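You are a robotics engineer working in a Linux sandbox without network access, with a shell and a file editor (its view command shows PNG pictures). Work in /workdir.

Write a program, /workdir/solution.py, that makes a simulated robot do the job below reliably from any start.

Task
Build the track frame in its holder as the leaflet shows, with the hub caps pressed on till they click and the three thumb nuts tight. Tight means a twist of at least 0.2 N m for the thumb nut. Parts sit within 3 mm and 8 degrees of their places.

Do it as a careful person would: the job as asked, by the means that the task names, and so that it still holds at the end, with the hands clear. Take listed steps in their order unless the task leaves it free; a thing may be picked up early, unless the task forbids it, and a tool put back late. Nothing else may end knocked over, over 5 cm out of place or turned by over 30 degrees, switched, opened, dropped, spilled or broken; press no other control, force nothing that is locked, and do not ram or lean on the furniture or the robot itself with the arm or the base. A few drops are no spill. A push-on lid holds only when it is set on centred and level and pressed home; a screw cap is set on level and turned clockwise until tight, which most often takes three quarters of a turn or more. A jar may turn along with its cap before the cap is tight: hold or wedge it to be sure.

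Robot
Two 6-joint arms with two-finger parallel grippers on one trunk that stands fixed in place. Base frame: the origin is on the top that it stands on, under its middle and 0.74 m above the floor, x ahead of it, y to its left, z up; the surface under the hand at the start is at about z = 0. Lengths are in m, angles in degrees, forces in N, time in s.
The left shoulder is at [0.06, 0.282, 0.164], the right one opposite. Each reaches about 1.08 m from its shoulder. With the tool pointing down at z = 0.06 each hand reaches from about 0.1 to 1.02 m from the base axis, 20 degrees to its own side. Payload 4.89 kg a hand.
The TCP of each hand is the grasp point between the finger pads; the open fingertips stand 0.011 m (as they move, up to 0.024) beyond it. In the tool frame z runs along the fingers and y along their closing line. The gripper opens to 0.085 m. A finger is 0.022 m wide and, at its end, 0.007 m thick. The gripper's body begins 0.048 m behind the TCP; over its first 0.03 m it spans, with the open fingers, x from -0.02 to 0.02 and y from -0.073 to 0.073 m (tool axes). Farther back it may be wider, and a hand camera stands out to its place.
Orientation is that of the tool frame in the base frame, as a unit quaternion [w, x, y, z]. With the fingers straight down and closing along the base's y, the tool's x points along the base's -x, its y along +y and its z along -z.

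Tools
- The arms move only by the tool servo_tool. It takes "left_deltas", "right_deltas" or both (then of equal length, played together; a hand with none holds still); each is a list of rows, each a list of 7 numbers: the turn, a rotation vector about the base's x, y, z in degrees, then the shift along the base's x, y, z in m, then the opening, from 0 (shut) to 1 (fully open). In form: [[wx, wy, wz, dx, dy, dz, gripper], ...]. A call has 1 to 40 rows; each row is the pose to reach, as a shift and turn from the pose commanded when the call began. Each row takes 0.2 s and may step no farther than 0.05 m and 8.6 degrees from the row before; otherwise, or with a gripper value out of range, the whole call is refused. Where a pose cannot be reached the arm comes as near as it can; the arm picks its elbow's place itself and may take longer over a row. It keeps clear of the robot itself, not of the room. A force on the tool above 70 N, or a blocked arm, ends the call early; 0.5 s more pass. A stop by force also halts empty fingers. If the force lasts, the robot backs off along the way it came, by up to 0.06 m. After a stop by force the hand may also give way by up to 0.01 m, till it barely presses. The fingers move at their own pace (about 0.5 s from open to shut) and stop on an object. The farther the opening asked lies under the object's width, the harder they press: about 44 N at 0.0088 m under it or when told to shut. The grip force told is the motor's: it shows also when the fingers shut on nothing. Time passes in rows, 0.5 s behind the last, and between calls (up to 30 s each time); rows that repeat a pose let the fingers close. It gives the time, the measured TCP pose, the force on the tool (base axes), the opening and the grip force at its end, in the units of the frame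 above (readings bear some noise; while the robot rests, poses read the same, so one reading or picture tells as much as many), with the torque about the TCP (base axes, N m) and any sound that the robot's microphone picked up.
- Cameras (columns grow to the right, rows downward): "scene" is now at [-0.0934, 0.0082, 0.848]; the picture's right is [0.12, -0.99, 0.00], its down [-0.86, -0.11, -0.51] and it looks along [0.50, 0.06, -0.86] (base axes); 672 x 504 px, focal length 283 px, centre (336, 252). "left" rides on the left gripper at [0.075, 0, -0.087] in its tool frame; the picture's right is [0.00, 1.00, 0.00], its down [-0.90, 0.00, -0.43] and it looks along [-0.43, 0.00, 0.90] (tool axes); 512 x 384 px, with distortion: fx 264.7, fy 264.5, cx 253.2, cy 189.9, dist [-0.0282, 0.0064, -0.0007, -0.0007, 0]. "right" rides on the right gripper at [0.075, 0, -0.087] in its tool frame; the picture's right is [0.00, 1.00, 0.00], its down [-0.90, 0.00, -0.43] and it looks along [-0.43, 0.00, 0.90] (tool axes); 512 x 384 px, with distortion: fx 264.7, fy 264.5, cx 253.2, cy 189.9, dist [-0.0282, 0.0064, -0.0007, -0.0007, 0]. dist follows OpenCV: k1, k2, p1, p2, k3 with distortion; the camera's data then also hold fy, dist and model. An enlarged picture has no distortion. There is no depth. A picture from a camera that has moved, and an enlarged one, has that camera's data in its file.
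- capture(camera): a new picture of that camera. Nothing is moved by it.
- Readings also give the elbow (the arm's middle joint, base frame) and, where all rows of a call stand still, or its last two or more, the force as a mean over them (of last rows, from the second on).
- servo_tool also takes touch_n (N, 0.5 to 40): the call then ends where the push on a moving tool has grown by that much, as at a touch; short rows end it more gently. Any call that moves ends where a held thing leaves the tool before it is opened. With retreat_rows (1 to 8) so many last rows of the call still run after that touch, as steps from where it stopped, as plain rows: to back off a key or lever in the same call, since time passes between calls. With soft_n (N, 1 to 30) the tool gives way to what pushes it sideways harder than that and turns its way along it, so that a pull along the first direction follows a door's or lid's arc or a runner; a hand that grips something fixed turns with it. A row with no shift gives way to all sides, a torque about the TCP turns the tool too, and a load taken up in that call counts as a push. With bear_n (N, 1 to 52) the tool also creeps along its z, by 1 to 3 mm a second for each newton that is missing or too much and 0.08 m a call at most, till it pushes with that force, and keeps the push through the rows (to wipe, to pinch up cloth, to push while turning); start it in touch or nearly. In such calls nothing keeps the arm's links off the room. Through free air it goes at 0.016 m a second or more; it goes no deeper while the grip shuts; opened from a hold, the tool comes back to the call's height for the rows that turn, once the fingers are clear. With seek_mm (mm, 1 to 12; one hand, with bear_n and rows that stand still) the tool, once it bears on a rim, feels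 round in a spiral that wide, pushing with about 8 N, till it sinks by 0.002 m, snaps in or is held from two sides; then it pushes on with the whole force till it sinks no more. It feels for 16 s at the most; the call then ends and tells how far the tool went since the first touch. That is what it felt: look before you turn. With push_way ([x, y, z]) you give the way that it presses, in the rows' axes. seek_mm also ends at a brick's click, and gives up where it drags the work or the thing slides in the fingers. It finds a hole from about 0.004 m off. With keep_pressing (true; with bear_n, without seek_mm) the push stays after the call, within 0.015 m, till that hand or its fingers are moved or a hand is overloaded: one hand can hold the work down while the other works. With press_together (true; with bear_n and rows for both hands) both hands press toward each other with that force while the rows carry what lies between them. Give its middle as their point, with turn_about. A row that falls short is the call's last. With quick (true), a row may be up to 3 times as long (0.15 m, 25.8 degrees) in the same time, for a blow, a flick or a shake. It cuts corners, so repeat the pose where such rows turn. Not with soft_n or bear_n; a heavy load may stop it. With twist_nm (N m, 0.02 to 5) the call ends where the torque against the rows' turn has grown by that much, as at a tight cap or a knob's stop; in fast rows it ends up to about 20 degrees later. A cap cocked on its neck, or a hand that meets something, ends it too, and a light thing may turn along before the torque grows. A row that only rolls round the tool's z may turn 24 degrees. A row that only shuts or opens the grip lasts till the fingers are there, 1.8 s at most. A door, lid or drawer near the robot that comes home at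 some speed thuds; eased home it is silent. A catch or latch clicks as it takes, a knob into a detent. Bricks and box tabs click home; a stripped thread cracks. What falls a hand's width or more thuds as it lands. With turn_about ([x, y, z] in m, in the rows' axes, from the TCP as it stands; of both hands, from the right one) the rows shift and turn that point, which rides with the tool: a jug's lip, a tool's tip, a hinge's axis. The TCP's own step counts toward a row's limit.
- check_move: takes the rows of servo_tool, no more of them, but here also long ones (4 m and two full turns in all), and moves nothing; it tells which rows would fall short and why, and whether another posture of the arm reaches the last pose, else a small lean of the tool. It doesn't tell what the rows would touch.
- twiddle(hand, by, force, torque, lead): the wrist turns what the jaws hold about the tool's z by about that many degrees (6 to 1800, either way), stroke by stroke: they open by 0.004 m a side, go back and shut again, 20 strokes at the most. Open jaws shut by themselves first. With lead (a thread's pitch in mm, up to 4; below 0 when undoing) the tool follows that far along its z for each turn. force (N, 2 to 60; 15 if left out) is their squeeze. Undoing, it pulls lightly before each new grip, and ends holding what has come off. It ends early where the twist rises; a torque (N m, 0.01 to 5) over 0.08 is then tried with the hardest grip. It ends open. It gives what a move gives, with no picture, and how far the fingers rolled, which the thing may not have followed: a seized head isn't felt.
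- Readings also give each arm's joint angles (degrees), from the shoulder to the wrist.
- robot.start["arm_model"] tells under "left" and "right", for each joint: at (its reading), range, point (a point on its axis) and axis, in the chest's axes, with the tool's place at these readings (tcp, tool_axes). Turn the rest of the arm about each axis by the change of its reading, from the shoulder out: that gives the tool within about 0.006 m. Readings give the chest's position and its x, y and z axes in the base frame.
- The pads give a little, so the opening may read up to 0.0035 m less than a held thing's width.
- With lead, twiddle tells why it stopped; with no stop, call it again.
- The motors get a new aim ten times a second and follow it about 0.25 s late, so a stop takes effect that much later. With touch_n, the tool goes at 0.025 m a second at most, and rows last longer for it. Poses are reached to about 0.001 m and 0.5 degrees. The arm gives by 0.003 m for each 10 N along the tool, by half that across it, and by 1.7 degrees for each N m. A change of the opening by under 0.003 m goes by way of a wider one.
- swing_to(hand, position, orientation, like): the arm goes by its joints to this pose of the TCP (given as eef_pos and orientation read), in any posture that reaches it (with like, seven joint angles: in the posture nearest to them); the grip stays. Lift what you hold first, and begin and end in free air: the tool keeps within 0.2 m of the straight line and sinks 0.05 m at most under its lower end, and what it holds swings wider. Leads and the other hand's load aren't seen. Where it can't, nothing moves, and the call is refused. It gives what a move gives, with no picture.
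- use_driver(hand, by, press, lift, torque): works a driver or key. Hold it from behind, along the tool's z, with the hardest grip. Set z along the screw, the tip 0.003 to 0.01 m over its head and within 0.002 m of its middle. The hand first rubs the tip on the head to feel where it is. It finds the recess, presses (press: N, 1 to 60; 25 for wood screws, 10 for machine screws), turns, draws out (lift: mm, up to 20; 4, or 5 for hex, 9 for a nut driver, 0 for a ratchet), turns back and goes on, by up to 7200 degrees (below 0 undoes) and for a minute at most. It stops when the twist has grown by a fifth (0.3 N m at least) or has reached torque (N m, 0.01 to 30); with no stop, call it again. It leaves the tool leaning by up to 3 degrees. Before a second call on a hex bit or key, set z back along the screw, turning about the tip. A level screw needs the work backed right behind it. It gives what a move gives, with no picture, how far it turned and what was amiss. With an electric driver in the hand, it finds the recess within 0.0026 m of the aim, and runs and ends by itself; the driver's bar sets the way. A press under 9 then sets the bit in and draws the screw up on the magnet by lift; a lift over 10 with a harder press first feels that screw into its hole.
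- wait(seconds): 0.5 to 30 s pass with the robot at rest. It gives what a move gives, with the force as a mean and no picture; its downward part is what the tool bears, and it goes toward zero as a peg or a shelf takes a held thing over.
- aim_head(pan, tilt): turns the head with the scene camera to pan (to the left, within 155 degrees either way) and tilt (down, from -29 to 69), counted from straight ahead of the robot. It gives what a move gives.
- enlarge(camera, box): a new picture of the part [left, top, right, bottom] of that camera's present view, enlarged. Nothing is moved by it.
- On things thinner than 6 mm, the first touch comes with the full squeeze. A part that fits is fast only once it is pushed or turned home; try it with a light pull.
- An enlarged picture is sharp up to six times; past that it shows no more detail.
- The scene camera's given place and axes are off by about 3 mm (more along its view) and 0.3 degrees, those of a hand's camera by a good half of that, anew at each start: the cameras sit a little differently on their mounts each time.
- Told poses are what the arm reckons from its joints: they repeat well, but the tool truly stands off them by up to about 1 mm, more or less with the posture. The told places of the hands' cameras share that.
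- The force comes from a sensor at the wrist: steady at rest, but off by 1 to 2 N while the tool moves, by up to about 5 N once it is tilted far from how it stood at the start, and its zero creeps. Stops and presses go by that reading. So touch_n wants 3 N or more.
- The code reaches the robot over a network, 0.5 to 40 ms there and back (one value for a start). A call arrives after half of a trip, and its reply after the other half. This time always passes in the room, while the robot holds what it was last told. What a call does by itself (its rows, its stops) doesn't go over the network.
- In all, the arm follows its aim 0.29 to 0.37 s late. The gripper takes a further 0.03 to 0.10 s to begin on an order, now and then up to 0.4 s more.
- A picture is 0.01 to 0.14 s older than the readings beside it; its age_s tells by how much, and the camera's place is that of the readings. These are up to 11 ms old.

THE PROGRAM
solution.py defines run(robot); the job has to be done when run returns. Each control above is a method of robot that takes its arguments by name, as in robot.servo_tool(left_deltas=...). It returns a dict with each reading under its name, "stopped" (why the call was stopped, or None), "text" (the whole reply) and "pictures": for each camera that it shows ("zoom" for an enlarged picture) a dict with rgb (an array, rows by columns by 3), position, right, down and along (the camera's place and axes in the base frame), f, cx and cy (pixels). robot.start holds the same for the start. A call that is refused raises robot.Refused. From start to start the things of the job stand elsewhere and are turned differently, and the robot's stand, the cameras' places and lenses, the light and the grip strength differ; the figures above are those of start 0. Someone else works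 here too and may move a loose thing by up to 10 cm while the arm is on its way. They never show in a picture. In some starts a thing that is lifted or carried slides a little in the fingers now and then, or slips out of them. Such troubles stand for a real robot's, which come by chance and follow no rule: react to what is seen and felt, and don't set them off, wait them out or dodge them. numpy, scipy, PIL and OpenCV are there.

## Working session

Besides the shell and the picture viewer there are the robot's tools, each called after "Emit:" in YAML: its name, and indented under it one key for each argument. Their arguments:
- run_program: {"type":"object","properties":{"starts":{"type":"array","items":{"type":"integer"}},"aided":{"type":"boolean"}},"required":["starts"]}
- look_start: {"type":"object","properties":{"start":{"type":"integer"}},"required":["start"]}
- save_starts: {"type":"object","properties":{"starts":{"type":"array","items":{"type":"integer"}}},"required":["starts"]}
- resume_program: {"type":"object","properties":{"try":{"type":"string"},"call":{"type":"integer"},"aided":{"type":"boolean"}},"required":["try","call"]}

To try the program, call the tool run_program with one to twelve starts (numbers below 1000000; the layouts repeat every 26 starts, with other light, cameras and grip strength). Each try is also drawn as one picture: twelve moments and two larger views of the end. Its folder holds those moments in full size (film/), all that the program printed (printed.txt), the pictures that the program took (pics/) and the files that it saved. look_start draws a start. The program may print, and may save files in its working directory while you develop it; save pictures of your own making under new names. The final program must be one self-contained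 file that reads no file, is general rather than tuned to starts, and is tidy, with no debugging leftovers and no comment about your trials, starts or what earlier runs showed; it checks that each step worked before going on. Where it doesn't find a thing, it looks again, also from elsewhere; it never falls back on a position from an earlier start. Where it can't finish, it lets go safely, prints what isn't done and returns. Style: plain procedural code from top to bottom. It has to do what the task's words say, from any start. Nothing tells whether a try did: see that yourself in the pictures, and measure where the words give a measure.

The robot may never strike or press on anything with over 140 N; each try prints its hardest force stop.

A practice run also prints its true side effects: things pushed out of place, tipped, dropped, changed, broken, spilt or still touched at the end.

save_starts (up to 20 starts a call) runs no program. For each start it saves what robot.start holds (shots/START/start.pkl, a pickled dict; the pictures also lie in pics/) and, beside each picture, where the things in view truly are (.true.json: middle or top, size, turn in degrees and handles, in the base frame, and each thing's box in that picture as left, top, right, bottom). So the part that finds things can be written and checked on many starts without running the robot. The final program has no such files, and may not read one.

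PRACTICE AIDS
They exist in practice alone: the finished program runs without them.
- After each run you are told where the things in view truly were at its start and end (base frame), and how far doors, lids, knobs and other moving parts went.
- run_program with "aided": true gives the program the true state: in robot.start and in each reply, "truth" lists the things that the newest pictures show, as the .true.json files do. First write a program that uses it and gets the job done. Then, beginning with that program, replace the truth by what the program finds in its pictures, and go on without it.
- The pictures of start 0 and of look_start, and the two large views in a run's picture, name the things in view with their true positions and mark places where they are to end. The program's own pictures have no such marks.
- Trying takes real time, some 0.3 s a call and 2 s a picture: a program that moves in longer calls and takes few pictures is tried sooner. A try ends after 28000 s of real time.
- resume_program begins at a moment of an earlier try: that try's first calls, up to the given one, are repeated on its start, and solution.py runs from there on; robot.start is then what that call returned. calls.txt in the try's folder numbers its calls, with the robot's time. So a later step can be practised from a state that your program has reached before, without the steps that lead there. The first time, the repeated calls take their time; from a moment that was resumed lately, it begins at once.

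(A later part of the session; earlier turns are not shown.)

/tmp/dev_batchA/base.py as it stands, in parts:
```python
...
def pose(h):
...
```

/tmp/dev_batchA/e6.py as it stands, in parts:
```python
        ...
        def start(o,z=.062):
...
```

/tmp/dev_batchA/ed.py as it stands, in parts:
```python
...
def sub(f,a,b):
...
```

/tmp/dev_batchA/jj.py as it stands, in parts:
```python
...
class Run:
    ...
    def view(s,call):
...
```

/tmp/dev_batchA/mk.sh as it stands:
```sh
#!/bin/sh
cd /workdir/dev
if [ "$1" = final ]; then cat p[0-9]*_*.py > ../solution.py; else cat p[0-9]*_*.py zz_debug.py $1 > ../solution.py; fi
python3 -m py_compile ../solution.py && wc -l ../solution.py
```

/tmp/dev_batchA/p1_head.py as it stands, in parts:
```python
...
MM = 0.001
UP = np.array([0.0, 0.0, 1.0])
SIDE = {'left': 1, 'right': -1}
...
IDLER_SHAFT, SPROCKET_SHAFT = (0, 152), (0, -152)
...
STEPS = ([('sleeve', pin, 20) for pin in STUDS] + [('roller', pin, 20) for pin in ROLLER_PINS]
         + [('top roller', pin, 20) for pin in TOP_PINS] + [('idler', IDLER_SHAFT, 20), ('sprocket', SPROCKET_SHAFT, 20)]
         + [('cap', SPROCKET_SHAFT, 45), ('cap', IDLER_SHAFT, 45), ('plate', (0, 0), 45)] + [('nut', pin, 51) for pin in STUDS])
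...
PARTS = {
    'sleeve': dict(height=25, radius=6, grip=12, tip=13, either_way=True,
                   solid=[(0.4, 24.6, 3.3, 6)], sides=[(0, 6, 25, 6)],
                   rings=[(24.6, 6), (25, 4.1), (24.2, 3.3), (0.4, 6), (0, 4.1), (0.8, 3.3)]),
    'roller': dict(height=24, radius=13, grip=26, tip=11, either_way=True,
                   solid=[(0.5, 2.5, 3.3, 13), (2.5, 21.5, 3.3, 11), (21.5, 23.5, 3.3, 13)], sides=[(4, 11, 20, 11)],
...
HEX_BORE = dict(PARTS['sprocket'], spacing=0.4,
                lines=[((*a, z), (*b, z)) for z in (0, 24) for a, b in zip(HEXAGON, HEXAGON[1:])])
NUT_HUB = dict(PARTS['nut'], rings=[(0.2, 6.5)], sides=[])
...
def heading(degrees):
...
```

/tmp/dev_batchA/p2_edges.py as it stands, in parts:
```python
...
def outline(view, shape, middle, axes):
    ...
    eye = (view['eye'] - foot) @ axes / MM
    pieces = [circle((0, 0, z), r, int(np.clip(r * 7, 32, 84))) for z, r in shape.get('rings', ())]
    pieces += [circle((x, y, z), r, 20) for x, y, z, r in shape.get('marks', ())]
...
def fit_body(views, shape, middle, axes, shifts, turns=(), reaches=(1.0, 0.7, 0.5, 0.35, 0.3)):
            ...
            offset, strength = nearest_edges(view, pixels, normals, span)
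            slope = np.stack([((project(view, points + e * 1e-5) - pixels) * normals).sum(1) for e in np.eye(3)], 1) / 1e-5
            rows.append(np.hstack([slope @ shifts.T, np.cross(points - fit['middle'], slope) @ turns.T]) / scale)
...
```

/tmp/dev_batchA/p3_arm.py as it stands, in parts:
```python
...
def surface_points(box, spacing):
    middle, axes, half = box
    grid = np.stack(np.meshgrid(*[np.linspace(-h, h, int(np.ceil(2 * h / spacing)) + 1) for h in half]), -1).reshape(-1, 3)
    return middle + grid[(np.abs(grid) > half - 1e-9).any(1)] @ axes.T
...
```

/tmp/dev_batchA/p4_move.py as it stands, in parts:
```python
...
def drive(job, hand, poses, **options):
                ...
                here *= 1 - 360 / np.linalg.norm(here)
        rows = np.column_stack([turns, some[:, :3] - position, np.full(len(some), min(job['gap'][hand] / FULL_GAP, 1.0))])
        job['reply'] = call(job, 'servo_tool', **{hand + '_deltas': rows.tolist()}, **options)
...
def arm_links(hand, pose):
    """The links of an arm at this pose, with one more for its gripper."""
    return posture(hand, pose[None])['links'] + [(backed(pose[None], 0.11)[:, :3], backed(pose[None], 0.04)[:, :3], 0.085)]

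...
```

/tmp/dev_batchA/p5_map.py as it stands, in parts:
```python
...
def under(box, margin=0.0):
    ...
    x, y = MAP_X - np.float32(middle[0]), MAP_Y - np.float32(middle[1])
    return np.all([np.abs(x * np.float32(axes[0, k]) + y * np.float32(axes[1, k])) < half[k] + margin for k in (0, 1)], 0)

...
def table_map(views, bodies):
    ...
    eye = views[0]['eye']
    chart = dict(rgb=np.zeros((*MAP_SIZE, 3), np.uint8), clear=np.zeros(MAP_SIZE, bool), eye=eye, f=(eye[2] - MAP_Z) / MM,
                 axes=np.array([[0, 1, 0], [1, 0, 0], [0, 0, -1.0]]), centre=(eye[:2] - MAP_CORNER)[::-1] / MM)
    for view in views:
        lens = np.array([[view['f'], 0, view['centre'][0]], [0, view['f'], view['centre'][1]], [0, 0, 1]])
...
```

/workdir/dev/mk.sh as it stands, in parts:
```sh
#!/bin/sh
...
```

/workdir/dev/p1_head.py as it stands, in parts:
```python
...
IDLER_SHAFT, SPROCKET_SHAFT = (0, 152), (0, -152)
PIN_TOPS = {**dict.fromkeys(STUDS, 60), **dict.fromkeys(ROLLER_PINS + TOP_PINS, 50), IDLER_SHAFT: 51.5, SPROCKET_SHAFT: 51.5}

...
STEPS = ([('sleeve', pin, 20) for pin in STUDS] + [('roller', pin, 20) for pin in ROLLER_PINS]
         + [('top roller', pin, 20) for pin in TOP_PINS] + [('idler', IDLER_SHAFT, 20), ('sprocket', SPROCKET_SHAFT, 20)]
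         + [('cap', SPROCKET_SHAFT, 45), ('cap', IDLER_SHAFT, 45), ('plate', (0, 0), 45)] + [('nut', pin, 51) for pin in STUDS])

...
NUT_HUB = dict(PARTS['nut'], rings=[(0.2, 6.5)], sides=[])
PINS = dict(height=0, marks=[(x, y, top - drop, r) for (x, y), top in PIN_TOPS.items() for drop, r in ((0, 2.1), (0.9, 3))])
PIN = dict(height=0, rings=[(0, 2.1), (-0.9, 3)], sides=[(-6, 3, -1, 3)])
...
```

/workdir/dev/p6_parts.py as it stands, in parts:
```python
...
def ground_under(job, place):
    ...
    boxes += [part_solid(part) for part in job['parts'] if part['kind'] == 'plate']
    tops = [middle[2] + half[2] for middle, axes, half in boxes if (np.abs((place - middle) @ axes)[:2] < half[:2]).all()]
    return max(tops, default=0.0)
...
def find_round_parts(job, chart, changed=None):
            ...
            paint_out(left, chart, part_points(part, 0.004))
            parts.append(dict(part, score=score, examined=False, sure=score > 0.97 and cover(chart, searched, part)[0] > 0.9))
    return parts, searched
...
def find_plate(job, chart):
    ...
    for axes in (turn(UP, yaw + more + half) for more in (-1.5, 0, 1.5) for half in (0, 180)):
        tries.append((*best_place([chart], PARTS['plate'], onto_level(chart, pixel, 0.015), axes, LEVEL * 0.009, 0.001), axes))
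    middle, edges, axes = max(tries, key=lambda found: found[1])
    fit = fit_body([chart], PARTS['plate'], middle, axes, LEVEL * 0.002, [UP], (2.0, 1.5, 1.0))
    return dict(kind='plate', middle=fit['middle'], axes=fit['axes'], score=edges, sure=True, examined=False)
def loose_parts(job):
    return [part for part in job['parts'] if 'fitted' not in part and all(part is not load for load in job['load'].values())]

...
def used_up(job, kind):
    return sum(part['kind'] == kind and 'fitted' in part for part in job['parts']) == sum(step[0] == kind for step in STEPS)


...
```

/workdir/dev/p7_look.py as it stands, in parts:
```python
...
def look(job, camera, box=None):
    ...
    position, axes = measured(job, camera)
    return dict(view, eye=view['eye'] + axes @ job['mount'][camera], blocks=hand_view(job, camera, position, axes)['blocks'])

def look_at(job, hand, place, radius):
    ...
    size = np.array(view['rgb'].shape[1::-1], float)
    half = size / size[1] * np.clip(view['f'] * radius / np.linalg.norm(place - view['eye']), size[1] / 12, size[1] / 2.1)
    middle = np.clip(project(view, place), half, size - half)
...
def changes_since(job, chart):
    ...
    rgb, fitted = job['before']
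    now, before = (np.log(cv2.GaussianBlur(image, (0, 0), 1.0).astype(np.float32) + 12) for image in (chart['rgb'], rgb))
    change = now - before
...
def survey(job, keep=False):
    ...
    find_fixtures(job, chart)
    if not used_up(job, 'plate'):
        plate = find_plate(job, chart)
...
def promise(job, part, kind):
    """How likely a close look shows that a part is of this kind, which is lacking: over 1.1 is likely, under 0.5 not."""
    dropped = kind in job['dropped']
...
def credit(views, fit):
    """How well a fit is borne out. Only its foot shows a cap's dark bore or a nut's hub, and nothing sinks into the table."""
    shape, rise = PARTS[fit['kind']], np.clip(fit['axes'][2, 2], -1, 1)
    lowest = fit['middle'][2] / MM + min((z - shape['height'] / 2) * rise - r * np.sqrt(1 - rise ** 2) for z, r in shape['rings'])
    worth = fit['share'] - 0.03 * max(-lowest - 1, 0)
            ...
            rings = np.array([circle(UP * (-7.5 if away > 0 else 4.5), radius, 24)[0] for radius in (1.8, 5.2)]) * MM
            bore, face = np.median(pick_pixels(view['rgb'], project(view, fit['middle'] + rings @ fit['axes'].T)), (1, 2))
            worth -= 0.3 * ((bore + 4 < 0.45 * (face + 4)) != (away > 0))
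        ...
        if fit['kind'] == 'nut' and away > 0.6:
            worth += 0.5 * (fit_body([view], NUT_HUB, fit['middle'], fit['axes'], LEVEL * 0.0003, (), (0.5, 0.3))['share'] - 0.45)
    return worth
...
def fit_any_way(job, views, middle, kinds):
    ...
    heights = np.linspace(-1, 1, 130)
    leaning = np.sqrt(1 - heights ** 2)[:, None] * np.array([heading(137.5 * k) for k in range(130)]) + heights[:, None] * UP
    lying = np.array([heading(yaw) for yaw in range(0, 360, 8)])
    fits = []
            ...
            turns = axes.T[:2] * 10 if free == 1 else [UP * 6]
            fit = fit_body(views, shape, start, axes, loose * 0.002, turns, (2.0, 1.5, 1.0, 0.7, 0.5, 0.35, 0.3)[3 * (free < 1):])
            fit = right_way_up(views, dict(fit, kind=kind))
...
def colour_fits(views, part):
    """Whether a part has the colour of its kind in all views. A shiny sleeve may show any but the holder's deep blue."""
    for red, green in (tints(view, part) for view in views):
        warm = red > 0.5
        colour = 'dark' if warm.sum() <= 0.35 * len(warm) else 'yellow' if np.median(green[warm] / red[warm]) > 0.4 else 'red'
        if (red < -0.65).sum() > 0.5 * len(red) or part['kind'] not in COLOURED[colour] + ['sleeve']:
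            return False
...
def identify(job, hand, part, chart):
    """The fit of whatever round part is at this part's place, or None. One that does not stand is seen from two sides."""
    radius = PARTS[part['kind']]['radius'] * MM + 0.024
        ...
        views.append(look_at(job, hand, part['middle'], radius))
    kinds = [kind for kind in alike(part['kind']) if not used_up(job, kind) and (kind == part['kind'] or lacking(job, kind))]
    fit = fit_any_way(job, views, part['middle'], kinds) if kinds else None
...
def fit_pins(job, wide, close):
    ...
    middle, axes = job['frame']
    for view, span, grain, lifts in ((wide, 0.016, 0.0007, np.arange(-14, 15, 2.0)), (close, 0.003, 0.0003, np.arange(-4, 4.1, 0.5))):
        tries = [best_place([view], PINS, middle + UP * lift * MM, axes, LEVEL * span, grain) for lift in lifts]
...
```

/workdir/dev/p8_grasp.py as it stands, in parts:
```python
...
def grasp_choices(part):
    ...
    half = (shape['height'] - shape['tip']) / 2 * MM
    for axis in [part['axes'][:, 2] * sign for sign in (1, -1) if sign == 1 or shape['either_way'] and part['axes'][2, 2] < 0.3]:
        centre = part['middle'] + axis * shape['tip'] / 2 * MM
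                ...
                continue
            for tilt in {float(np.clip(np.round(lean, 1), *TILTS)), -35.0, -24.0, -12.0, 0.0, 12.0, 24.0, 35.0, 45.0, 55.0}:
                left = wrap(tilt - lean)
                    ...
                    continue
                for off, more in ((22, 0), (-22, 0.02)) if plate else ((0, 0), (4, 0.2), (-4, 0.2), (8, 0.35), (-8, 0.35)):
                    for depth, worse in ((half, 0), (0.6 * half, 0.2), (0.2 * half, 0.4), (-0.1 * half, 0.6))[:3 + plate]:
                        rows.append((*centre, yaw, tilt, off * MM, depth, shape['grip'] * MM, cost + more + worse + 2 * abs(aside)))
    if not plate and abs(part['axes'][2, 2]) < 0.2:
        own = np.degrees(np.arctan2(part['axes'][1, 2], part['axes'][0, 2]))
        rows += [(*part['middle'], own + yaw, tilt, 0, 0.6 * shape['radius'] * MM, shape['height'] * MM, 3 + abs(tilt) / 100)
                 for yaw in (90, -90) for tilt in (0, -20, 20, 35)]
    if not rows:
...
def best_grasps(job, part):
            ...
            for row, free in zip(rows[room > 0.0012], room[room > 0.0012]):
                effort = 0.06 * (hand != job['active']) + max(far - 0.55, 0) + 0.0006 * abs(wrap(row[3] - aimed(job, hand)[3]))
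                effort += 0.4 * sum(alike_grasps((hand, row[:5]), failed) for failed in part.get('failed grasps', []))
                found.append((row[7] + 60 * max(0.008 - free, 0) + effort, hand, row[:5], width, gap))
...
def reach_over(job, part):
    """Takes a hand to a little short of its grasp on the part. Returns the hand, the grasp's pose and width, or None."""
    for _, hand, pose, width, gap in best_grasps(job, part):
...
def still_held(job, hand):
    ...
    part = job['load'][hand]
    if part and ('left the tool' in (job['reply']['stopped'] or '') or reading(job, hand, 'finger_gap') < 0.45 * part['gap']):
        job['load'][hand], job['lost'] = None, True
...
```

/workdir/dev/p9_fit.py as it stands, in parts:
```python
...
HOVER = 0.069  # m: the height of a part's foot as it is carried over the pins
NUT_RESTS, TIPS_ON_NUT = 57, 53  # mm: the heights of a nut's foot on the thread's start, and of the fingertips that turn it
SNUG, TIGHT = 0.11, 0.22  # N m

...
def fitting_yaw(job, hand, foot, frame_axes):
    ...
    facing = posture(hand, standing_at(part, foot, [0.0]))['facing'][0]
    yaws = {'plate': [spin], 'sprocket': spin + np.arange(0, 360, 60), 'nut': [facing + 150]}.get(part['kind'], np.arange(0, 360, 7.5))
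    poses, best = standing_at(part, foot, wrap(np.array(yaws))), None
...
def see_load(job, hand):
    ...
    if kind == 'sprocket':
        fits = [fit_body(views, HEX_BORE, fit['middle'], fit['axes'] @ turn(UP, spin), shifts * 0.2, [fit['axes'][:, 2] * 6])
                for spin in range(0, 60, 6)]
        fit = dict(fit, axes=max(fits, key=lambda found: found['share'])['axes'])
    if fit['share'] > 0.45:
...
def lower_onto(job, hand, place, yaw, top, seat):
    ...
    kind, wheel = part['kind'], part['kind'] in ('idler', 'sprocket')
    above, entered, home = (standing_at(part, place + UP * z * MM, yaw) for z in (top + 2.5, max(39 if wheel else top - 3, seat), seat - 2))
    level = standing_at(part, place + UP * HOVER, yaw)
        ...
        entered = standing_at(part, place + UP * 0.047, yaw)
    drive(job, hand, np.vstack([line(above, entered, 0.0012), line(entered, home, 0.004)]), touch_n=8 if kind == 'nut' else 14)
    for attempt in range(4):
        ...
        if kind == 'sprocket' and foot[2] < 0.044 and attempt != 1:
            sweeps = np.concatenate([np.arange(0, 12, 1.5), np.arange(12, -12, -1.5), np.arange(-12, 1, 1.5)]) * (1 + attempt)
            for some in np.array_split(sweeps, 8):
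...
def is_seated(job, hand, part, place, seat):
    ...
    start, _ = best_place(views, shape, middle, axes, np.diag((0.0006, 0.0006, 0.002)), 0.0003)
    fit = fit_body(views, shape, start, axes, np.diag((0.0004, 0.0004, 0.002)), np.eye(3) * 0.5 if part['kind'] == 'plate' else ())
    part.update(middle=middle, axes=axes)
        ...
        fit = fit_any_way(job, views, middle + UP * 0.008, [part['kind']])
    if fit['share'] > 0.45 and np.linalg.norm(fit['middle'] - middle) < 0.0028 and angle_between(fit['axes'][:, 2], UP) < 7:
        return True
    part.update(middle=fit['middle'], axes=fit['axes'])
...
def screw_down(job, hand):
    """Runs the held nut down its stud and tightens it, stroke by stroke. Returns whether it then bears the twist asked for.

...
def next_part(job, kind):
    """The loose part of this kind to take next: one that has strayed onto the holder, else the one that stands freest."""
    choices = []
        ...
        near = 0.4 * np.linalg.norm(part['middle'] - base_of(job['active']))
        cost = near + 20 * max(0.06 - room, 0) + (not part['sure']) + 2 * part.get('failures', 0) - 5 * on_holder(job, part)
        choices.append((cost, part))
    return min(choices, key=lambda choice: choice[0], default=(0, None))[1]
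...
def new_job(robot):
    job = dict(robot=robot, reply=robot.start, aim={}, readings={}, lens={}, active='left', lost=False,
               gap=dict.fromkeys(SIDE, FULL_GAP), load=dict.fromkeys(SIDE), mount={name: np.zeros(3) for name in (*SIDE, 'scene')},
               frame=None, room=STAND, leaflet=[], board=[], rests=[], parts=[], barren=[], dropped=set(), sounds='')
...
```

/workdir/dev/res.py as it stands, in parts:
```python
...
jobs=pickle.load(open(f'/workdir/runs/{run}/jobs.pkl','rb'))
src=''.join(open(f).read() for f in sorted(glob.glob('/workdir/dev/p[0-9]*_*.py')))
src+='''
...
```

```bash
cd /workdir/dev; cat p[0-9]*_*.py > /tmp/before_wrap.py; cat > /tmp/e2.py <<'EOF'
import sys; sys.path.insert(0,'/workdir/dev')
from ed import *
def brk(f, line_start, *cuts):
    """break the unique line containing line_start before each cut; indent to the open bracket"""
    s=open(f).read().split('\n'); idx=[i for i,l in enumerate(s) if line_start in l]; assert len(idx)==1,(f,line_start,idx)
    l=s[idx[0]]; out=[]; prefix=''
    prev='\n'.join(s[:idx[0]])
    for c in cuts:
        k=l.index(c); head=l[:k].rstrip(); out.append(head)
        import tokenize,io
        stack=[]
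        try:
            for t in tokenize.generate_tokens(io.StringIO(prev+'\n'+'\n'.join(out)+'\n').readline):
                if t.type==tokenize.OP and t.string in '([{': stack.append(t.start[1]+1)
                elif t.type==tokenize.OP and t.string in ')]}': stack.pop()
        except tokenize.TokenError: pass
        assert stack,(f,line_start,c)
        l=' '*stack[-1]+l[k:]
    out.append(l); s[idx[0]:idx[0]+1]=out; open(f,'w').write('\n'.join(s))
f='p1_head.py'
brk(f,'PIN_TOPS = {','IDLER_SHAFT: 51.5')
brk(f,"+ [('top roller', pin, 20)","+ [('idler'")
brk(f,"+ [('cap', SPROCKET_SHAFT, 45)","+ [('plate'")
brk(f,'PINS = dict(height=0, marks','marks=')
brk('p2_edges.py','slope = np.stack','for e in')
brk('p3_arm.py','grid = np.stack(np.meshgrid','for h in half')
f='p4_move.py'
brk(f,'rows = np.column_stack([turns','np.full(len(some)')
brk(f,"return posture(hand, pose[None])['links']",'backed(pose[None], 0.04)')
f='p5_map.py'
brk(f,'return np.all([np.abs(x * np.float32','for k in')
sub(f,"""np.zeros(MAP_SIZE, bool), eye=eye, f=(eye[2] - MAP_Z) / MM,
                 axes=np.array([[0, 1, 0], [1, 0, 0], [0, 0, -1.0]]), centre""","""np.zeros(MAP_SIZE, bool), eye=eye,
                 f=(eye[2] - MAP_Z) / MM, axes=np.array([[0, 1, 0], [1, 0, 0], [0, 0, -1.0]]),
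                 centre""")
f='p6_parts.py'
brk(f,'tops = [middle[2]','if (np.abs')
brk(f,'parts.append(dict(part, score=score','sure=score')
brk(f,"tries.append((*best_place([chart], PARTS['plate']",'LEVEL * 0.009')
brk(f,"return [part for part in job['parts'] if 'fitted' not in part","if 'fitted'")
sub(f,"""    return sum(part['kind'] == kind and 'fitted' in part for part in job['parts']) == sum(step[0] == kind for step in STEPS)
""","""    return (sum(part['kind'] == kind and 'fitted' in part for part in job['parts'])
            == sum(step[0] == kind for step in STEPS))
""")
f='p7_look.py'
brk(f,"return dict(view, eye=view['eye'] + axes @",'blocks=')
brk(f,'half = size / size[1] * np.clip','size[1] / 12')
brk(f,'now, before = (np.log','for image in')
sub(f,'''"""How likely a close look shows that a part is of this kind, which is lacking: over 1.1 is likely, under 0.5 not."""''','''"""How likely a close look shows a part to be of this lacking kind: over 1.1 is likely, under 0.5 is not."""''')
sub(f,'''"""How well a fit is borne out. Only its foot shows a cap's dark bore or a nut's hub, and nothing sinks into the table."""''','''"""How well a fit is borne out. Only its foot shows a cap's bore or a nut's hub; nothing sinks into the table."""''')
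brk(f,"lowest = fit['middle'][2]",'for z, r in')
brk(f,'bore, face = np.median',"project(view, fit")
brk(f,'worth += 0.5 * (fit_body([view], NUT_HUB','LEVEL * 0.0003')
sub(f,"""    leaning = np.sqrt(1 - heights ** 2)[:, None] * np.array([heading(137.5 * k) for k in range(130)]) + heights[:, None] * UP
""","""    leaning = (np.sqrt(1 - heights ** 2)[:, None] * np.array([heading(137.5 * k) for k in range(130)])
               + heights[:, None] * UP)
""")
brk(f,'fit = fit_body(views, shape, start, axes, loose * 0.002','(2.0, 1.5')
sub(f,'''"""Whether a part has the colour of its kind in all views. A shiny sleeve may show any but the holder's deep blue."""''','''"""Whether a part has its kind's colour in all views. A shiny sleeve may show any but the holder's deep blue."""''')
sub(f,"""        colour = 'dark' if warm.sum() <= 0.35 * len(warm) else 'yellow' if np.median(green[warm] / red[warm]) > 0.4 else 'red'
""","""        colour = ('dark' if warm.sum() <= 0.35 * len(warm)
                  else 'yellow' if np.median(green[warm] / red[warm]) > 0.4 else 'red')
""")
sub(f,'''"""The fit of whatever round part is at this part's place, or None. One that does not stand is seen from two sides."""''','''"""The fit of whatever round part is at this part's place, or None. One that lies is seen from two sides."""''')
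brk(f,"kinds = [kind for kind in alike(part['kind'])",'if not used_up')
brk(f,'for view, span, grain, lifts in','(close, 0.003')
f='p8_grasp.py'
brk(f,"for axis in [part['axes'][:, 2] * sign",'if sign == 1')
brk(f,'for tilt in {float(np.clip','-35.0, -24.0')
sub(f,"""                for off, more in ((22, 0), (-22, 0.02)) if plate else ((0, 0), (4, 0.2), (-4, 0.2), (8, 0.35), (-8, 0.35)):
""","""                for off, more in (((22, 0), (-22, 0.02)) if plate
                                  else ((0, 0), (4, 0.2), (-4, 0.2), (8, 0.35), (-8, 0.35))):
""")
brk(f,'for depth, worse in ((half, 0)','(-0.1 * half')
brk(f,'rows.append((*centre, yaw, tilt, off','cost + more')
sub(f,"""shape['height'] * MM, 3 + abs(tilt) / 100)
                 for yaw""","""shape['height'] * MM,
                  3 + abs(tilt) / 100) for yaw""")
sub(f,"""                effort = 0.06 * (hand != job['active']) + max(far - 0.55, 0) + 0.0006 * abs(wrap(row[3] - aimed(job, hand)[3]))
""","""                effort = (0.06 * (hand != job['active']) + max(far - 0.55, 0)
                          + 0.0006 * abs(wrap(row[3] - aimed(job, hand)[3])))
""")
sub(f,'''"""Takes a hand to a little short of its grasp on the part. Returns the hand, the grasp's pose and width, or None."""''','''"""Takes a hand to just short of its grasp on the part. Returns the hand, the grasp's pose and width, or None."""''')
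brk(f,"if part and ('left the tool'","or reading(job")
f='p9_fit.py'
sub(f,"""NUT_RESTS, TIPS_ON_NUT = 57, 53  # mm: the heights of a nut's foot on the thread's start, and of the fingertips that turn it
""","""NUT_RESTS, TIPS_ON_NUT = 57, 53  # mm: the heights of a nut's foot on the thread's start, and of the fingertips on it
""")
brk(f,"yaws = {'plate': [spin]","'nut': [facing")
brk(f,'fits = [fit_body(views, HEX_BORE',"[fit['axes'][:, 2] * 6]")
sub(f,"""* 6])
                for spin in""","""* 6]) for spin in""")
brk(f,'above, entered, home = (','for z in')
brk(f,'drive(job, hand, np.vstack([line(above, entered','touch_n=')
brk(f,'sweeps = np.concatenate','np.arange(-12, 1')
brk(f,'fit = fit_body(views, shape, start, axes, np.diag((0.0004',"np.eye(3) * 0.5")
sub(f,"""    if fit['share'] > 0.45 and np.linalg.norm(fit['middle'] - middle) < 0.0028 and angle_between(fit['axes'][:, 2], UP) < 7:
""","""    if (fit['share'] > 0.45 and np.linalg.norm(fit['middle'] - middle) < 0.0028
            and angle_between(fit['axes'][:, 2], UP) < 7):
""")
sub(f,"Runs the held nut down its stud and tightens it, stroke by stroke. Returns whether it then bears the twist asked for.","Runs the held nut down its stud and tightens it, stroke by stroke. Returns whether it bore the twist asked for.")
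sub(f,"The loose part of this kind to take next: one that has strayed onto the holder, else the one that stands freest.","The loose part of this kind to take next: one that has strayed onto the holder, else the freest one.")
sub(f,"""        cost = near + 20 * max(0.06 - room, 0) + (not part['sure']) + 2 * part.get('failures', 0) - 5 * on_holder(job, part)
""","""        cost = (near + 20 * max(0.06 - room, 0) + (not part['sure']) + 2 * part.get('failures', 0)
                - 5 * on_holder(job, part))
""")
brk(f,'gap=dict.fromkeys(SIDE, FULL_GAP)','mount=')
brk(f,"""faults += [f"a {part['kind']} is not fast\"""","if 'fitted'")
EOF
python3 /tmp/e2.py; cat p[0-9]*_*.py > /tmp/after_wrap.py; python3 - <<'EOF'
import ast
def norm(p):
    t=ast.parse(open(p).read())
    for n in ast.walk(t):
        if isinstance(n,(ast.FunctionDef,ast.Module)) and ast.get_docstring(n): n.body=n.body[1:]
    return ast.dump(t)
print(norm('/tmp/before_wrap.py')==norm('/tmp/after_wrap.py'))
EOF
awk 'length>120{print FILENAME":"FNR": "$0}' p[0-9]*_*.py; diff /tmp/before_wrap.py /tmp/after_wrap.py | grep '^>' | cut -c3- | head -130
```

```text
True
p1_head.py:24:          + [('cap', SPROCKET_SHAFT, 45), ('cap', IDLER_SHAFT, 45), ('plate', (0, 0), 45)] + [('nut', pin, 51) for pin in STUDS])
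p1_head.py:63: PINS = dict(height=0, marks=[(x, y, top - drop, r) for (x, y), top in PIN_TOPS.items() for drop, r in ((0, 2.1), (0.9, 3))])
p2_edges.py:181:             slope = np.stack([((project(view, points + e * 1e-5) - pixels) * normals).sum(1) for e in np.eye(3)], 1) / 1e-5
p3_arm.py:35:     grid = np.stack(np.meshgrid(*[np.linspace(-h, h, int(np.ceil(2 * h / spacing)) + 1) for h in half]), -1).reshape(-1, 3)
p4_move.py:56:         rows = np.column_stack([turns, some[:, :3] - position, np.full(len(some), min(job['gap'][hand] / FULL_GAP, 1.0))])
p4_move.py:116:     return posture(hand, pose[None])['links'] + [(backed(pose[None], 0.11)[:, :3], backed(pose[None], 0.04)[:, :3], 0.085)]
p5_map.py:42:     return np.all([np.abs(x * np.float32(axes[0, k]) + y * np.float32(axes[1, k])) < half[k] + margin for k in (0, 1)], 0)
p5_map.py:70:     chart = dict(rgb=np.zeros((*MAP_SIZE, 3), np.uint8), clear=np.zeros(MAP_SIZE, bool), eye=eye, f=(eye[2] - MAP_Z) / MM,
p6_parts.py:46:     tops = [middle[2] + half[2] for middle, axes, half in boxes if (np.abs((place - middle) @ axes)[:2] < half[:2]).all()]
p6_parts.py:99:             parts.append(dict(part, score=score, examined=False, sure=score > 0.97 and cover(chart, searched, part)[0] > 0.9))
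p6_parts.py:120:         tries.append((*best_place([chart], PARTS['plate'], onto_level(chart, pixel, 0.015), axes, LEVEL * 0.009, 0.001), axes))
p6_parts.py:127:     return [part for part in job['parts'] if 'fitted' not in part and all(part is not load for load in job['load'].values())]
p6_parts.py:180:     return sum(part['kind'] == kind and 'fitted' in part for part in job['parts']) == sum(step[0] == kind for step in STEPS)
p7_look.py:36:     return dict(view, eye=view['eye'] + axes @ job['mount'][camera], blocks=hand_view(job, camera, position, axes)['blocks'])
p7_look.py:43:     half = size / size[1] * np.clip(view['f'] * radius / np.linalg.norm(place - view['eye']), size[1] / 12, size[1] / 2.1)
p7_look.py:71:     now, before = (np.log(cv2.GaussianBlur(image, (0, 0), 1.0).astype(np.float32) + 12) for image in (chart['rgb'], rgb))
p7_look.py:134:     """How likely a close look shows that a part is of this kind, which is lacking: over 1.1 is likely, under 0.5 not."""
p7_look.py:182:     """How well a fit is borne out. Only its foot shows a cap's dark bore or a nut's hub, and nothing sinks into the table."""
p7_look.py:184:     lowest = fit['middle'][2] / MM + min((z - shape['height'] / 2) * rise - r * np.sqrt(1 - rise ** 2) for z, r in shape['rings'])
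p7_look.py:190:             bore, face = np.median(pick_pixels(view['rgb'], project(view, fit['middle'] + rings @ fit['axes'].T)), (1, 2))
p7_look.py:196:             worth += 0.5 * (fit_body([view], NUT_HUB, fit['middle'], fit['axes'], LEVEL * 0.0003, (), (0.5, 0.3))['share'] - 0.45)
p7_look.py:227:     leaning = np.sqrt(1 - heights ** 2)[:, None] * np.array([heading(137.5 * k) for k in range(130)]) + heights[:, None] * UP
p7_look.py:237:             fit = fit_body(views, shape, start, axes, loose * 0.002, turns, (2.0, 1.5, 1.0, 0.7, 0.5, 0.35, 0.3)[3 * (free < 1):])
p7_look.py:258:     """Whether a part has the colour of its kind in all views. A shiny sleeve may show any but the holder's deep blue."""
p7_look.py:261:         colour = 'dark' if warm.sum() <= 0.35 * len(warm) else 'yellow' if np.median(green[warm] / red[warm]) > 0.4 else 'red'
p7_look.py:268:     """The fit of whatever round part is at this part's place, or None. One that does not stand is seen from two sides."""
p7_look.py:282:     kinds = [kind for kind in alike(part['kind']) if not used_up(job, kind) and (kind == part['kind'] or lacking(job, kind))]
p7_look.py:304:     for view, span, grain, lifts in ((wide, 0.016, 0.0007, np.arange(-14, 15, 2.0)), (close, 0.003, 0.0003, np.arange(-4, 4.1, 0.5))):
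p8_grasp.py:25:     for axis in [part['axes'][:, 2] * sign for sign in (1, -1) if sign == 1 or shape['either_way'] and part['axes'][2, 2] < 0.3]:
p8_grasp.py:33:             for tilt in {float(np.clip(np.round(lean, 1), *TILTS)), -35.0, -24.0, -12.0, 0.0, 12.0, 24.0, 35.0, 45.0, 55.0}:
p8_grasp.py:39:                 for off, more in ((22, 0), (-22, 0.02)) if plate else ((0, 0), (4, 0.2), (-4, 0.2), (8, 0.35), (-8, 0.35)):
p8_grasp.py:40:                     for depth, worse in ((half, 0), (0.6 * half, 0.2), (0.2 * half, 0.4), (-0.1 * half, 0.6))[:3 + plate]:
p8_grasp.py:41:                         rows.append((*centre, yaw, tilt, off * MM, depth, shape['grip'] * MM, cost + more + worse + 2 * abs(aside)))
p8_grasp.py:44:         rows += [(*part['middle'], own + yaw, tilt, 0, 0.6 * shape['radius'] * MM, shape['height'] * MM, 3 + abs(tilt) / 100)
p8_grasp.py:79:                 effort = 0.06 * (hand != job['active']) + max(far - 0.55, 0) + 0.0006 * abs(wrap(row[3] - aimed(job, hand)[3]))
p8_grasp.py:91:     """Takes a hand to a little short of its grasp on the part. Returns the hand, the grasp's pose and width, or None."""
p8_grasp.py:110:     if part and ('left the tool' in (job['reply']['stopped'] or '') or reading(job, hand, 'finger_gap') < 0.45 * part['gap']):
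p9_fit.py:5: NUT_RESTS, TIPS_ON_NUT = 57, 53  # mm: the heights of a nut's foot on the thread's start, and of the fingertips that turn it
p9_fit.py:37:     yaws = {'plate': [spin], 'sprocket': spin + np.arange(0, 360, 60), 'nut': [facing + 150]}.get(part['kind'], np.arange(0, 360, 7.5))
p9_fit.py:67:         fits = [fit_body(views, HEX_BORE, fit['middle'], fit['axes'] @ turn(UP, spin), shifts * 0.2, [fit['axes'][:, 2] * 6])
p9_fit.py:97:     above, entered, home = (standing_at(part, place + UP * z * MM, yaw) for z in (top + 2.5, max(39 if wheel else top - 3, seat), seat - 2))
p9_fit.py:105:     drive(job, hand, np.vstack([line(above, entered, 0.0012), line(entered, home, 0.004)]), touch_n=8 if kind == 'nut' else 14)
p9_fit.py:117:             sweeps = np.concatenate([np.arange(0, 12, 1.5), np.arange(12, -12, -1.5), np.arange(-12, 1, 1.5)]) * (1 + attempt)
p9_fit.py:133:     fit = fit_body(views, shape, start, axes, np.diag((0.0004, 0.0004, 0.002)), np.eye(3) * 0.5 if part['kind'] == 'plate' else ())
p9_fit.py:143:     if fit['share'] > 0.45 and np.linalg.norm(fit['middle'] - middle) < 0.0028 and angle_between(fit['axes'][:, 2], UP) < 7:
p9_fit.py:182:     """Runs the held nut down its stud and tightens it, stroke by stroke. Returns whether it then bears the twist asked for.
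p9_fit.py:260:     """The loose part of this kind to take next: one that has strayed onto the holder, else the one that stands freest."""
p9_fit.py:266:         cost = near + 20 * max(0.06 - room, 0) + (not part['sure']) + 2 * part.get('failures', 0) - 5 * on_holder(job, part)
p9_fit.py:321:                gap=dict.fromkeys(SIDE, FULL_GAP), load=dict.fromkeys(SIDE), mount={name: np.zeros(3) for name in (*SIDE, 'scene')},
p9_fit.py:345:     faults += [f"a {part['kind']} is not fast" for part in job['parts'] if 'fitted' in part and not part.get('fast', True)]
PIN_TOPS = {**dict.fromkeys(STUDS, 60), **dict.fromkeys(ROLLER_PINS + TOP_PINS, 50),
            IDLER_SHAFT: 51.5, SPROCKET_SHAFT: 51.5}
         + [('top roller', pin, 20) for pin in TOP_PINS]
         + [('idler', IDLER_SHAFT, 20), ('sprocket', SPROCKET_SHAFT, 20)]Traceback (most recent call last):
  File "/tmp/e2.py", line 23, in <module>
    brk(f,"+ [('cap', SPROCKET_SHAFT, 45)","+ [('plate'")
    ~~~^^^^^^^^^^^^^^^^^^^^^^^^^^^^^^^^^^^^^^^^^^^^^^^^^^
  File "/tmp/e2.py", line 9, in brk
    k=l.index(c); head=l[:k].rstrip(); out.append(head)
ValueError: substring not found
```

```bash
cd /workdir/dev; python3 - <<'EOF'
s=open('/tmp/e2.py').read()
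s=s.replace("""brk(f,'PIN_TOPS = {','IDLER_SHAFT: 51.5')
brk(f,"+ [('top roller', pin, 20)","+ [('idler'")
brk(f,"+ [('cap', SPROCKET_SHAFT, 45)","+ [('plate'")
""","""brk(f,"+ [('cap', SPROCKET_SHAFT, 45)","+ [('nut'")
""")
open('/tmp/e2.py','w').write(s)
EOF
python3 /tmp/e2.py && cat p[0-9]*_*.py > /tmp/after_wrap.py && python3 - <<'EOF'
import ast
def norm(p):
    t=ast.parse(open(p).read())
    for n in ast.walk(t):
        if isinstance(n,(ast.FunctionDef,ast.Module)) and ast.get_docstring(n): n.body=n.body[1:]
    return ast.dump(t)
print(norm('/tmp/before_wrap.py')==norm('/tmp/after_wrap.py'))
EOF
awk 'length>120{print FILENAME":"FNR": "$0}' p[0-9]*_*.py | head -8; diff /tmp/before_wrap.py /tmp/after_wrap.py | grep '^>' | cut -c3- | head -130
```

```text
True
PIN_TOPS = {**dict.fromkeys(STUDS, 60), **dict.fromkeys(ROLLER_PINS + TOP_PINS, 50),
            IDLER_SHAFT: 51.5, SPROCKET_SHAFT: 51.5}
         + [('top roller', pin, 20) for pin in TOP_PINS]
         + [('idler', IDLER_SHAFT, 20), ('sprocket', SPROCKET_SHAFT, 20)]
         + [('cap', SPROCKET_SHAFT, 45), ('cap', IDLER_SHAFT, 45), ('plate', (0, 0), 45)]
         + [('nut', pin, 51) for pin in STUDS])
PINS = dict(height=0,
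            marks=[(x, y, top - drop, r) for (x, y), top in PIN_TOPS.items() for drop, r in ((0, 2.1), (0.9, 3))])
            slope = np.stack([((project(view, points + e * 1e-5) - pixels) * normals).sum(1)
                              for e in np.eye(3)], 1) / 1e-5
    grid = np.stack(np.meshgrid(*[np.linspace(-h, h, int(np.ceil(2 * h / spacing)) + 1)
                                  for h in half]), -1).reshape(-1, 3)
        rows = np.column_stack([turns, some[:, :3] - position,
                                np.full(len(some), min(job['gap'][hand] / FULL_GAP, 1.0))])
    return posture(hand, pose[None])['links'] + [(backed(pose[None], 0.11)[:, :3],
                                                  backed(pose[None], 0.04)[:, :3], 0.085)]
    return np.all([np.abs(x * np.float32(axes[0, k]) + y * np.float32(axes[1, k])) < half[k] + margin
                   for k in (0, 1)], 0)
    chart = dict(rgb=np.zeros((*MAP_SIZE, 3), np.uint8), clear=np.zeros(MAP_SIZE, bool), eye=eye,
                 f=(eye[2] - MAP_Z) / MM, axes=np.array([[0, 1, 0], [1, 0, 0], [0, 0, -1.0]]),
                 centre=(eye[:2] - MAP_CORNER)[::-1] / MM)
    tops = [middle[2] + half[2] for middle, axes, half in boxes
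            if (np.abs((place - middle) @ axes)[:2] < half[:2]).all()]
            parts.append(dict(part, score=score, examined=False,
                              sure=score > 0.97 and cover(chart, searched, part)[0] > 0.9))
        tries.append((*best_place([chart], PARTS['plate'], onto_level(chart, pixel, 0.015), axes,
                                  LEVEL * 0.009, 0.001), axes))
    return [part for part in job['parts']
            if 'fitted' not in part and all(part is not load for load in job['load'].values())]
    return (sum(part['kind'] == kind and 'fitted' in part for part in job['parts'])
            == sum(step[0] == kind for step in STEPS))
    return dict(view, eye=view['eye'] + axes @ job['mount'][camera],
                blocks=hand_view(job, camera, position, axes)['blocks'])
    half = size / size[1] * np.clip(view['f'] * radius / np.linalg.norm(place - view['eye']),
                                    size[1] / 12, size[1] / 2.1)
    now, before = (np.log(cv2.GaussianBlur(image, (0, 0), 1.0).astype(np.float32) + 12)
                   for image in (chart['rgb'], rgb))
    """How likely a close look shows a part to be of this lacking kind: over 1.1 is likely, under 0.5 is not."""
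    """How well a fit is borne out. Only its foot shows a cap's bore or a nut's hub; nothing sinks into the table."""
    lowest = fit['middle'][2] / MM + min((z - shape['height'] / 2) * rise - r * np.sqrt(1 - rise ** 2)
                                         for z, r in shape['rings'])
            bore, face = np.median(pick_pixels(view['rgb'],
                                               project(view, fit['middle'] + rings @ fit['axes'].T)), (1, 2))
            worth += 0.5 * (fit_body([view], NUT_HUB, fit['middle'], fit['axes'],
                                     LEVEL * 0.0003, (), (0.5, 0.3))['share'] - 0.45)
    leaning = (np.sqrt(1 - heights ** 2)[:, None] * np.array([heading(137.5 * k) for k in range(130)])
               + heights[:, None] * UP)
            fit = fit_body(views, shape, start, axes, loose * 0.002, turns,
                           (2.0, 1.5, 1.0, 0.7, 0.5, 0.35, 0.3)[3 * (free < 1):])
    """Whether a part has its kind's colour in all views. A shiny sleeve may show any but the holder's deep blue."""
        colour = ('dark' if warm.sum() <= 0.35 * len(warm)
                  else 'yellow' if np.median(green[warm] / red[warm]) > 0.4 else 'red')
    """The fit of whatever round part is at this part's place, or None. One that lies is seen from two sides."""
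    kinds = [kind for kind in alike(part['kind'])
             if not used_up(job, kind) and (kind == part['kind'] or lacking(job, kind))]
    for view, span, grain, lifts in ((wide, 0.016, 0.0007, np.arange(-14, 15, 2.0)),
                                     (close, 0.003, 0.0003, np.arange(-4, 4.1, 0.5))):
    for axis in [part['axes'][:, 2] * sign for sign in (1, -1)
                 if sign == 1 or shape['either_way'] and part['axes'][2, 2] < 0.3]:
            for tilt in {float(np.clip(np.round(lean, 1), *TILTS)),
                         -35.0, -24.0, -12.0, 0.0, 12.0, 24.0, 35.0, 45.0, 55.0}:
                for off, more in (((22, 0), (-22, 0.02)) if plate
                                  else ((0, 0), (4, 0.2), (-4, 0.2), (8, 0.35), (-8, 0.35))):
                    for depth, worse in ((half, 0), (0.6 * half, 0.2), (0.2 * half, 0.4),
                                         (-0.1 * half, 0.6))[:3 + plate]:
                        rows.append((*centre, yaw, tilt, off * MM, depth, shape['grip'] * MM,
                                     cost + more + worse + 2 * abs(aside)))
        rows += [(*part['middle'], own + yaw, tilt, 0, 0.6 * shape['radius'] * MM, shape['height'] * MM,
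                  3 + abs(tilt) / 100) for yaw in (90, -90) for tilt in (0, -20, 20, 35)]
                effort = (0.06 * (hand != job['active']) + max(far - 0.55, 0)
                          + 0.0006 * abs(wrap(row[3] - aimed(job, hand)[3])))
    """Takes a hand to just short of its grasp on the part. Returns the hand, the grasp's pose and width, or None."""
    if part and ('left the tool' in (job['reply']['stopped'] or '')
                 or reading(job, hand, 'finger_gap') < 0.45 * part['gap']):
NUT_RESTS, TIPS_ON_NUT = 57, 53  # mm: the heights of a nut's foot on the thread's start, and of the fingertips on it
    yaws = {'plate': [spin], 'sprocket': spin + np.arange(0, 360, 60),
            'nut': [facing + 150]}.get(part['kind'], np.arange(0, 360, 7.5))
        fits = [fit_body(views, HEX_BORE, fit['middle'], fit['axes'] @ turn(UP, spin), shifts * 0.2,
                         [fit['axes'][:, 2] * 6]) for spin in range(0, 60, 6)]
    above, entered, home = (standing_at(part, place + UP * z * MM, yaw)
                            for z in (top + 2.5, max(39 if wheel else top - 3, seat), seat - 2))
    drive(job, hand, np.vstack([line(above, entered, 0.0012), line(entered, home, 0.004)]),
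          touch_n=8 if kind == 'nut' else 14)
            sweeps = np.concatenate([np.arange(0, 12, 1.5), np.arange(12, -12, -1.5),
                                     np.arange(-12, 1, 1.5)]) * (1 + attempt)
    fit = fit_body(views, shape, start, axes, np.diag((0.0004, 0.0004, 0.002)),
                   np.eye(3) * 0.5 if part['kind'] == 'plate' else ())
    if (fit['share'] > 0.45 and np.linalg.norm(fit['middle'] - middle) < 0.0028
            and angle_between(fit['axes'][:, 2], UP) < 7):
    """Runs the held nut down its stud and tightens it, stroke by stroke. Returns whether it bore the twist asked for.
    """The loose part of this kind to take next: one that has strayed onto the holder, else the freest one."""
        cost = (near + 20 * max(0.06 - room, 0) + (not part['sure']) + 2 * part.get('failures', 0)
                - 5 * on_holder(job, part))
               gap=dict.fromkeys(SIDE, FULL_GAP), load=dict.fromkeys(SIDE),
               mount={name: np.zeros(3) for name in (*SIDE, 'scene')},
    faults += [f"a {part['kind']} is not fast" for part in job['parts']
               if 'fitted' in part and not part.get('fast', True)]
```

```bash
cd /workdir/dev; ./mk.sh; timeout 500 python3 fake.py 3 2>&1 | tail -5; cp -r /workdir/dev /tmp/dev_batchB
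```

```text
2037 ../solution.py
3 [stage nut [ 0.21 -0.44] tilt-24]robot 1211 cpu 37
```

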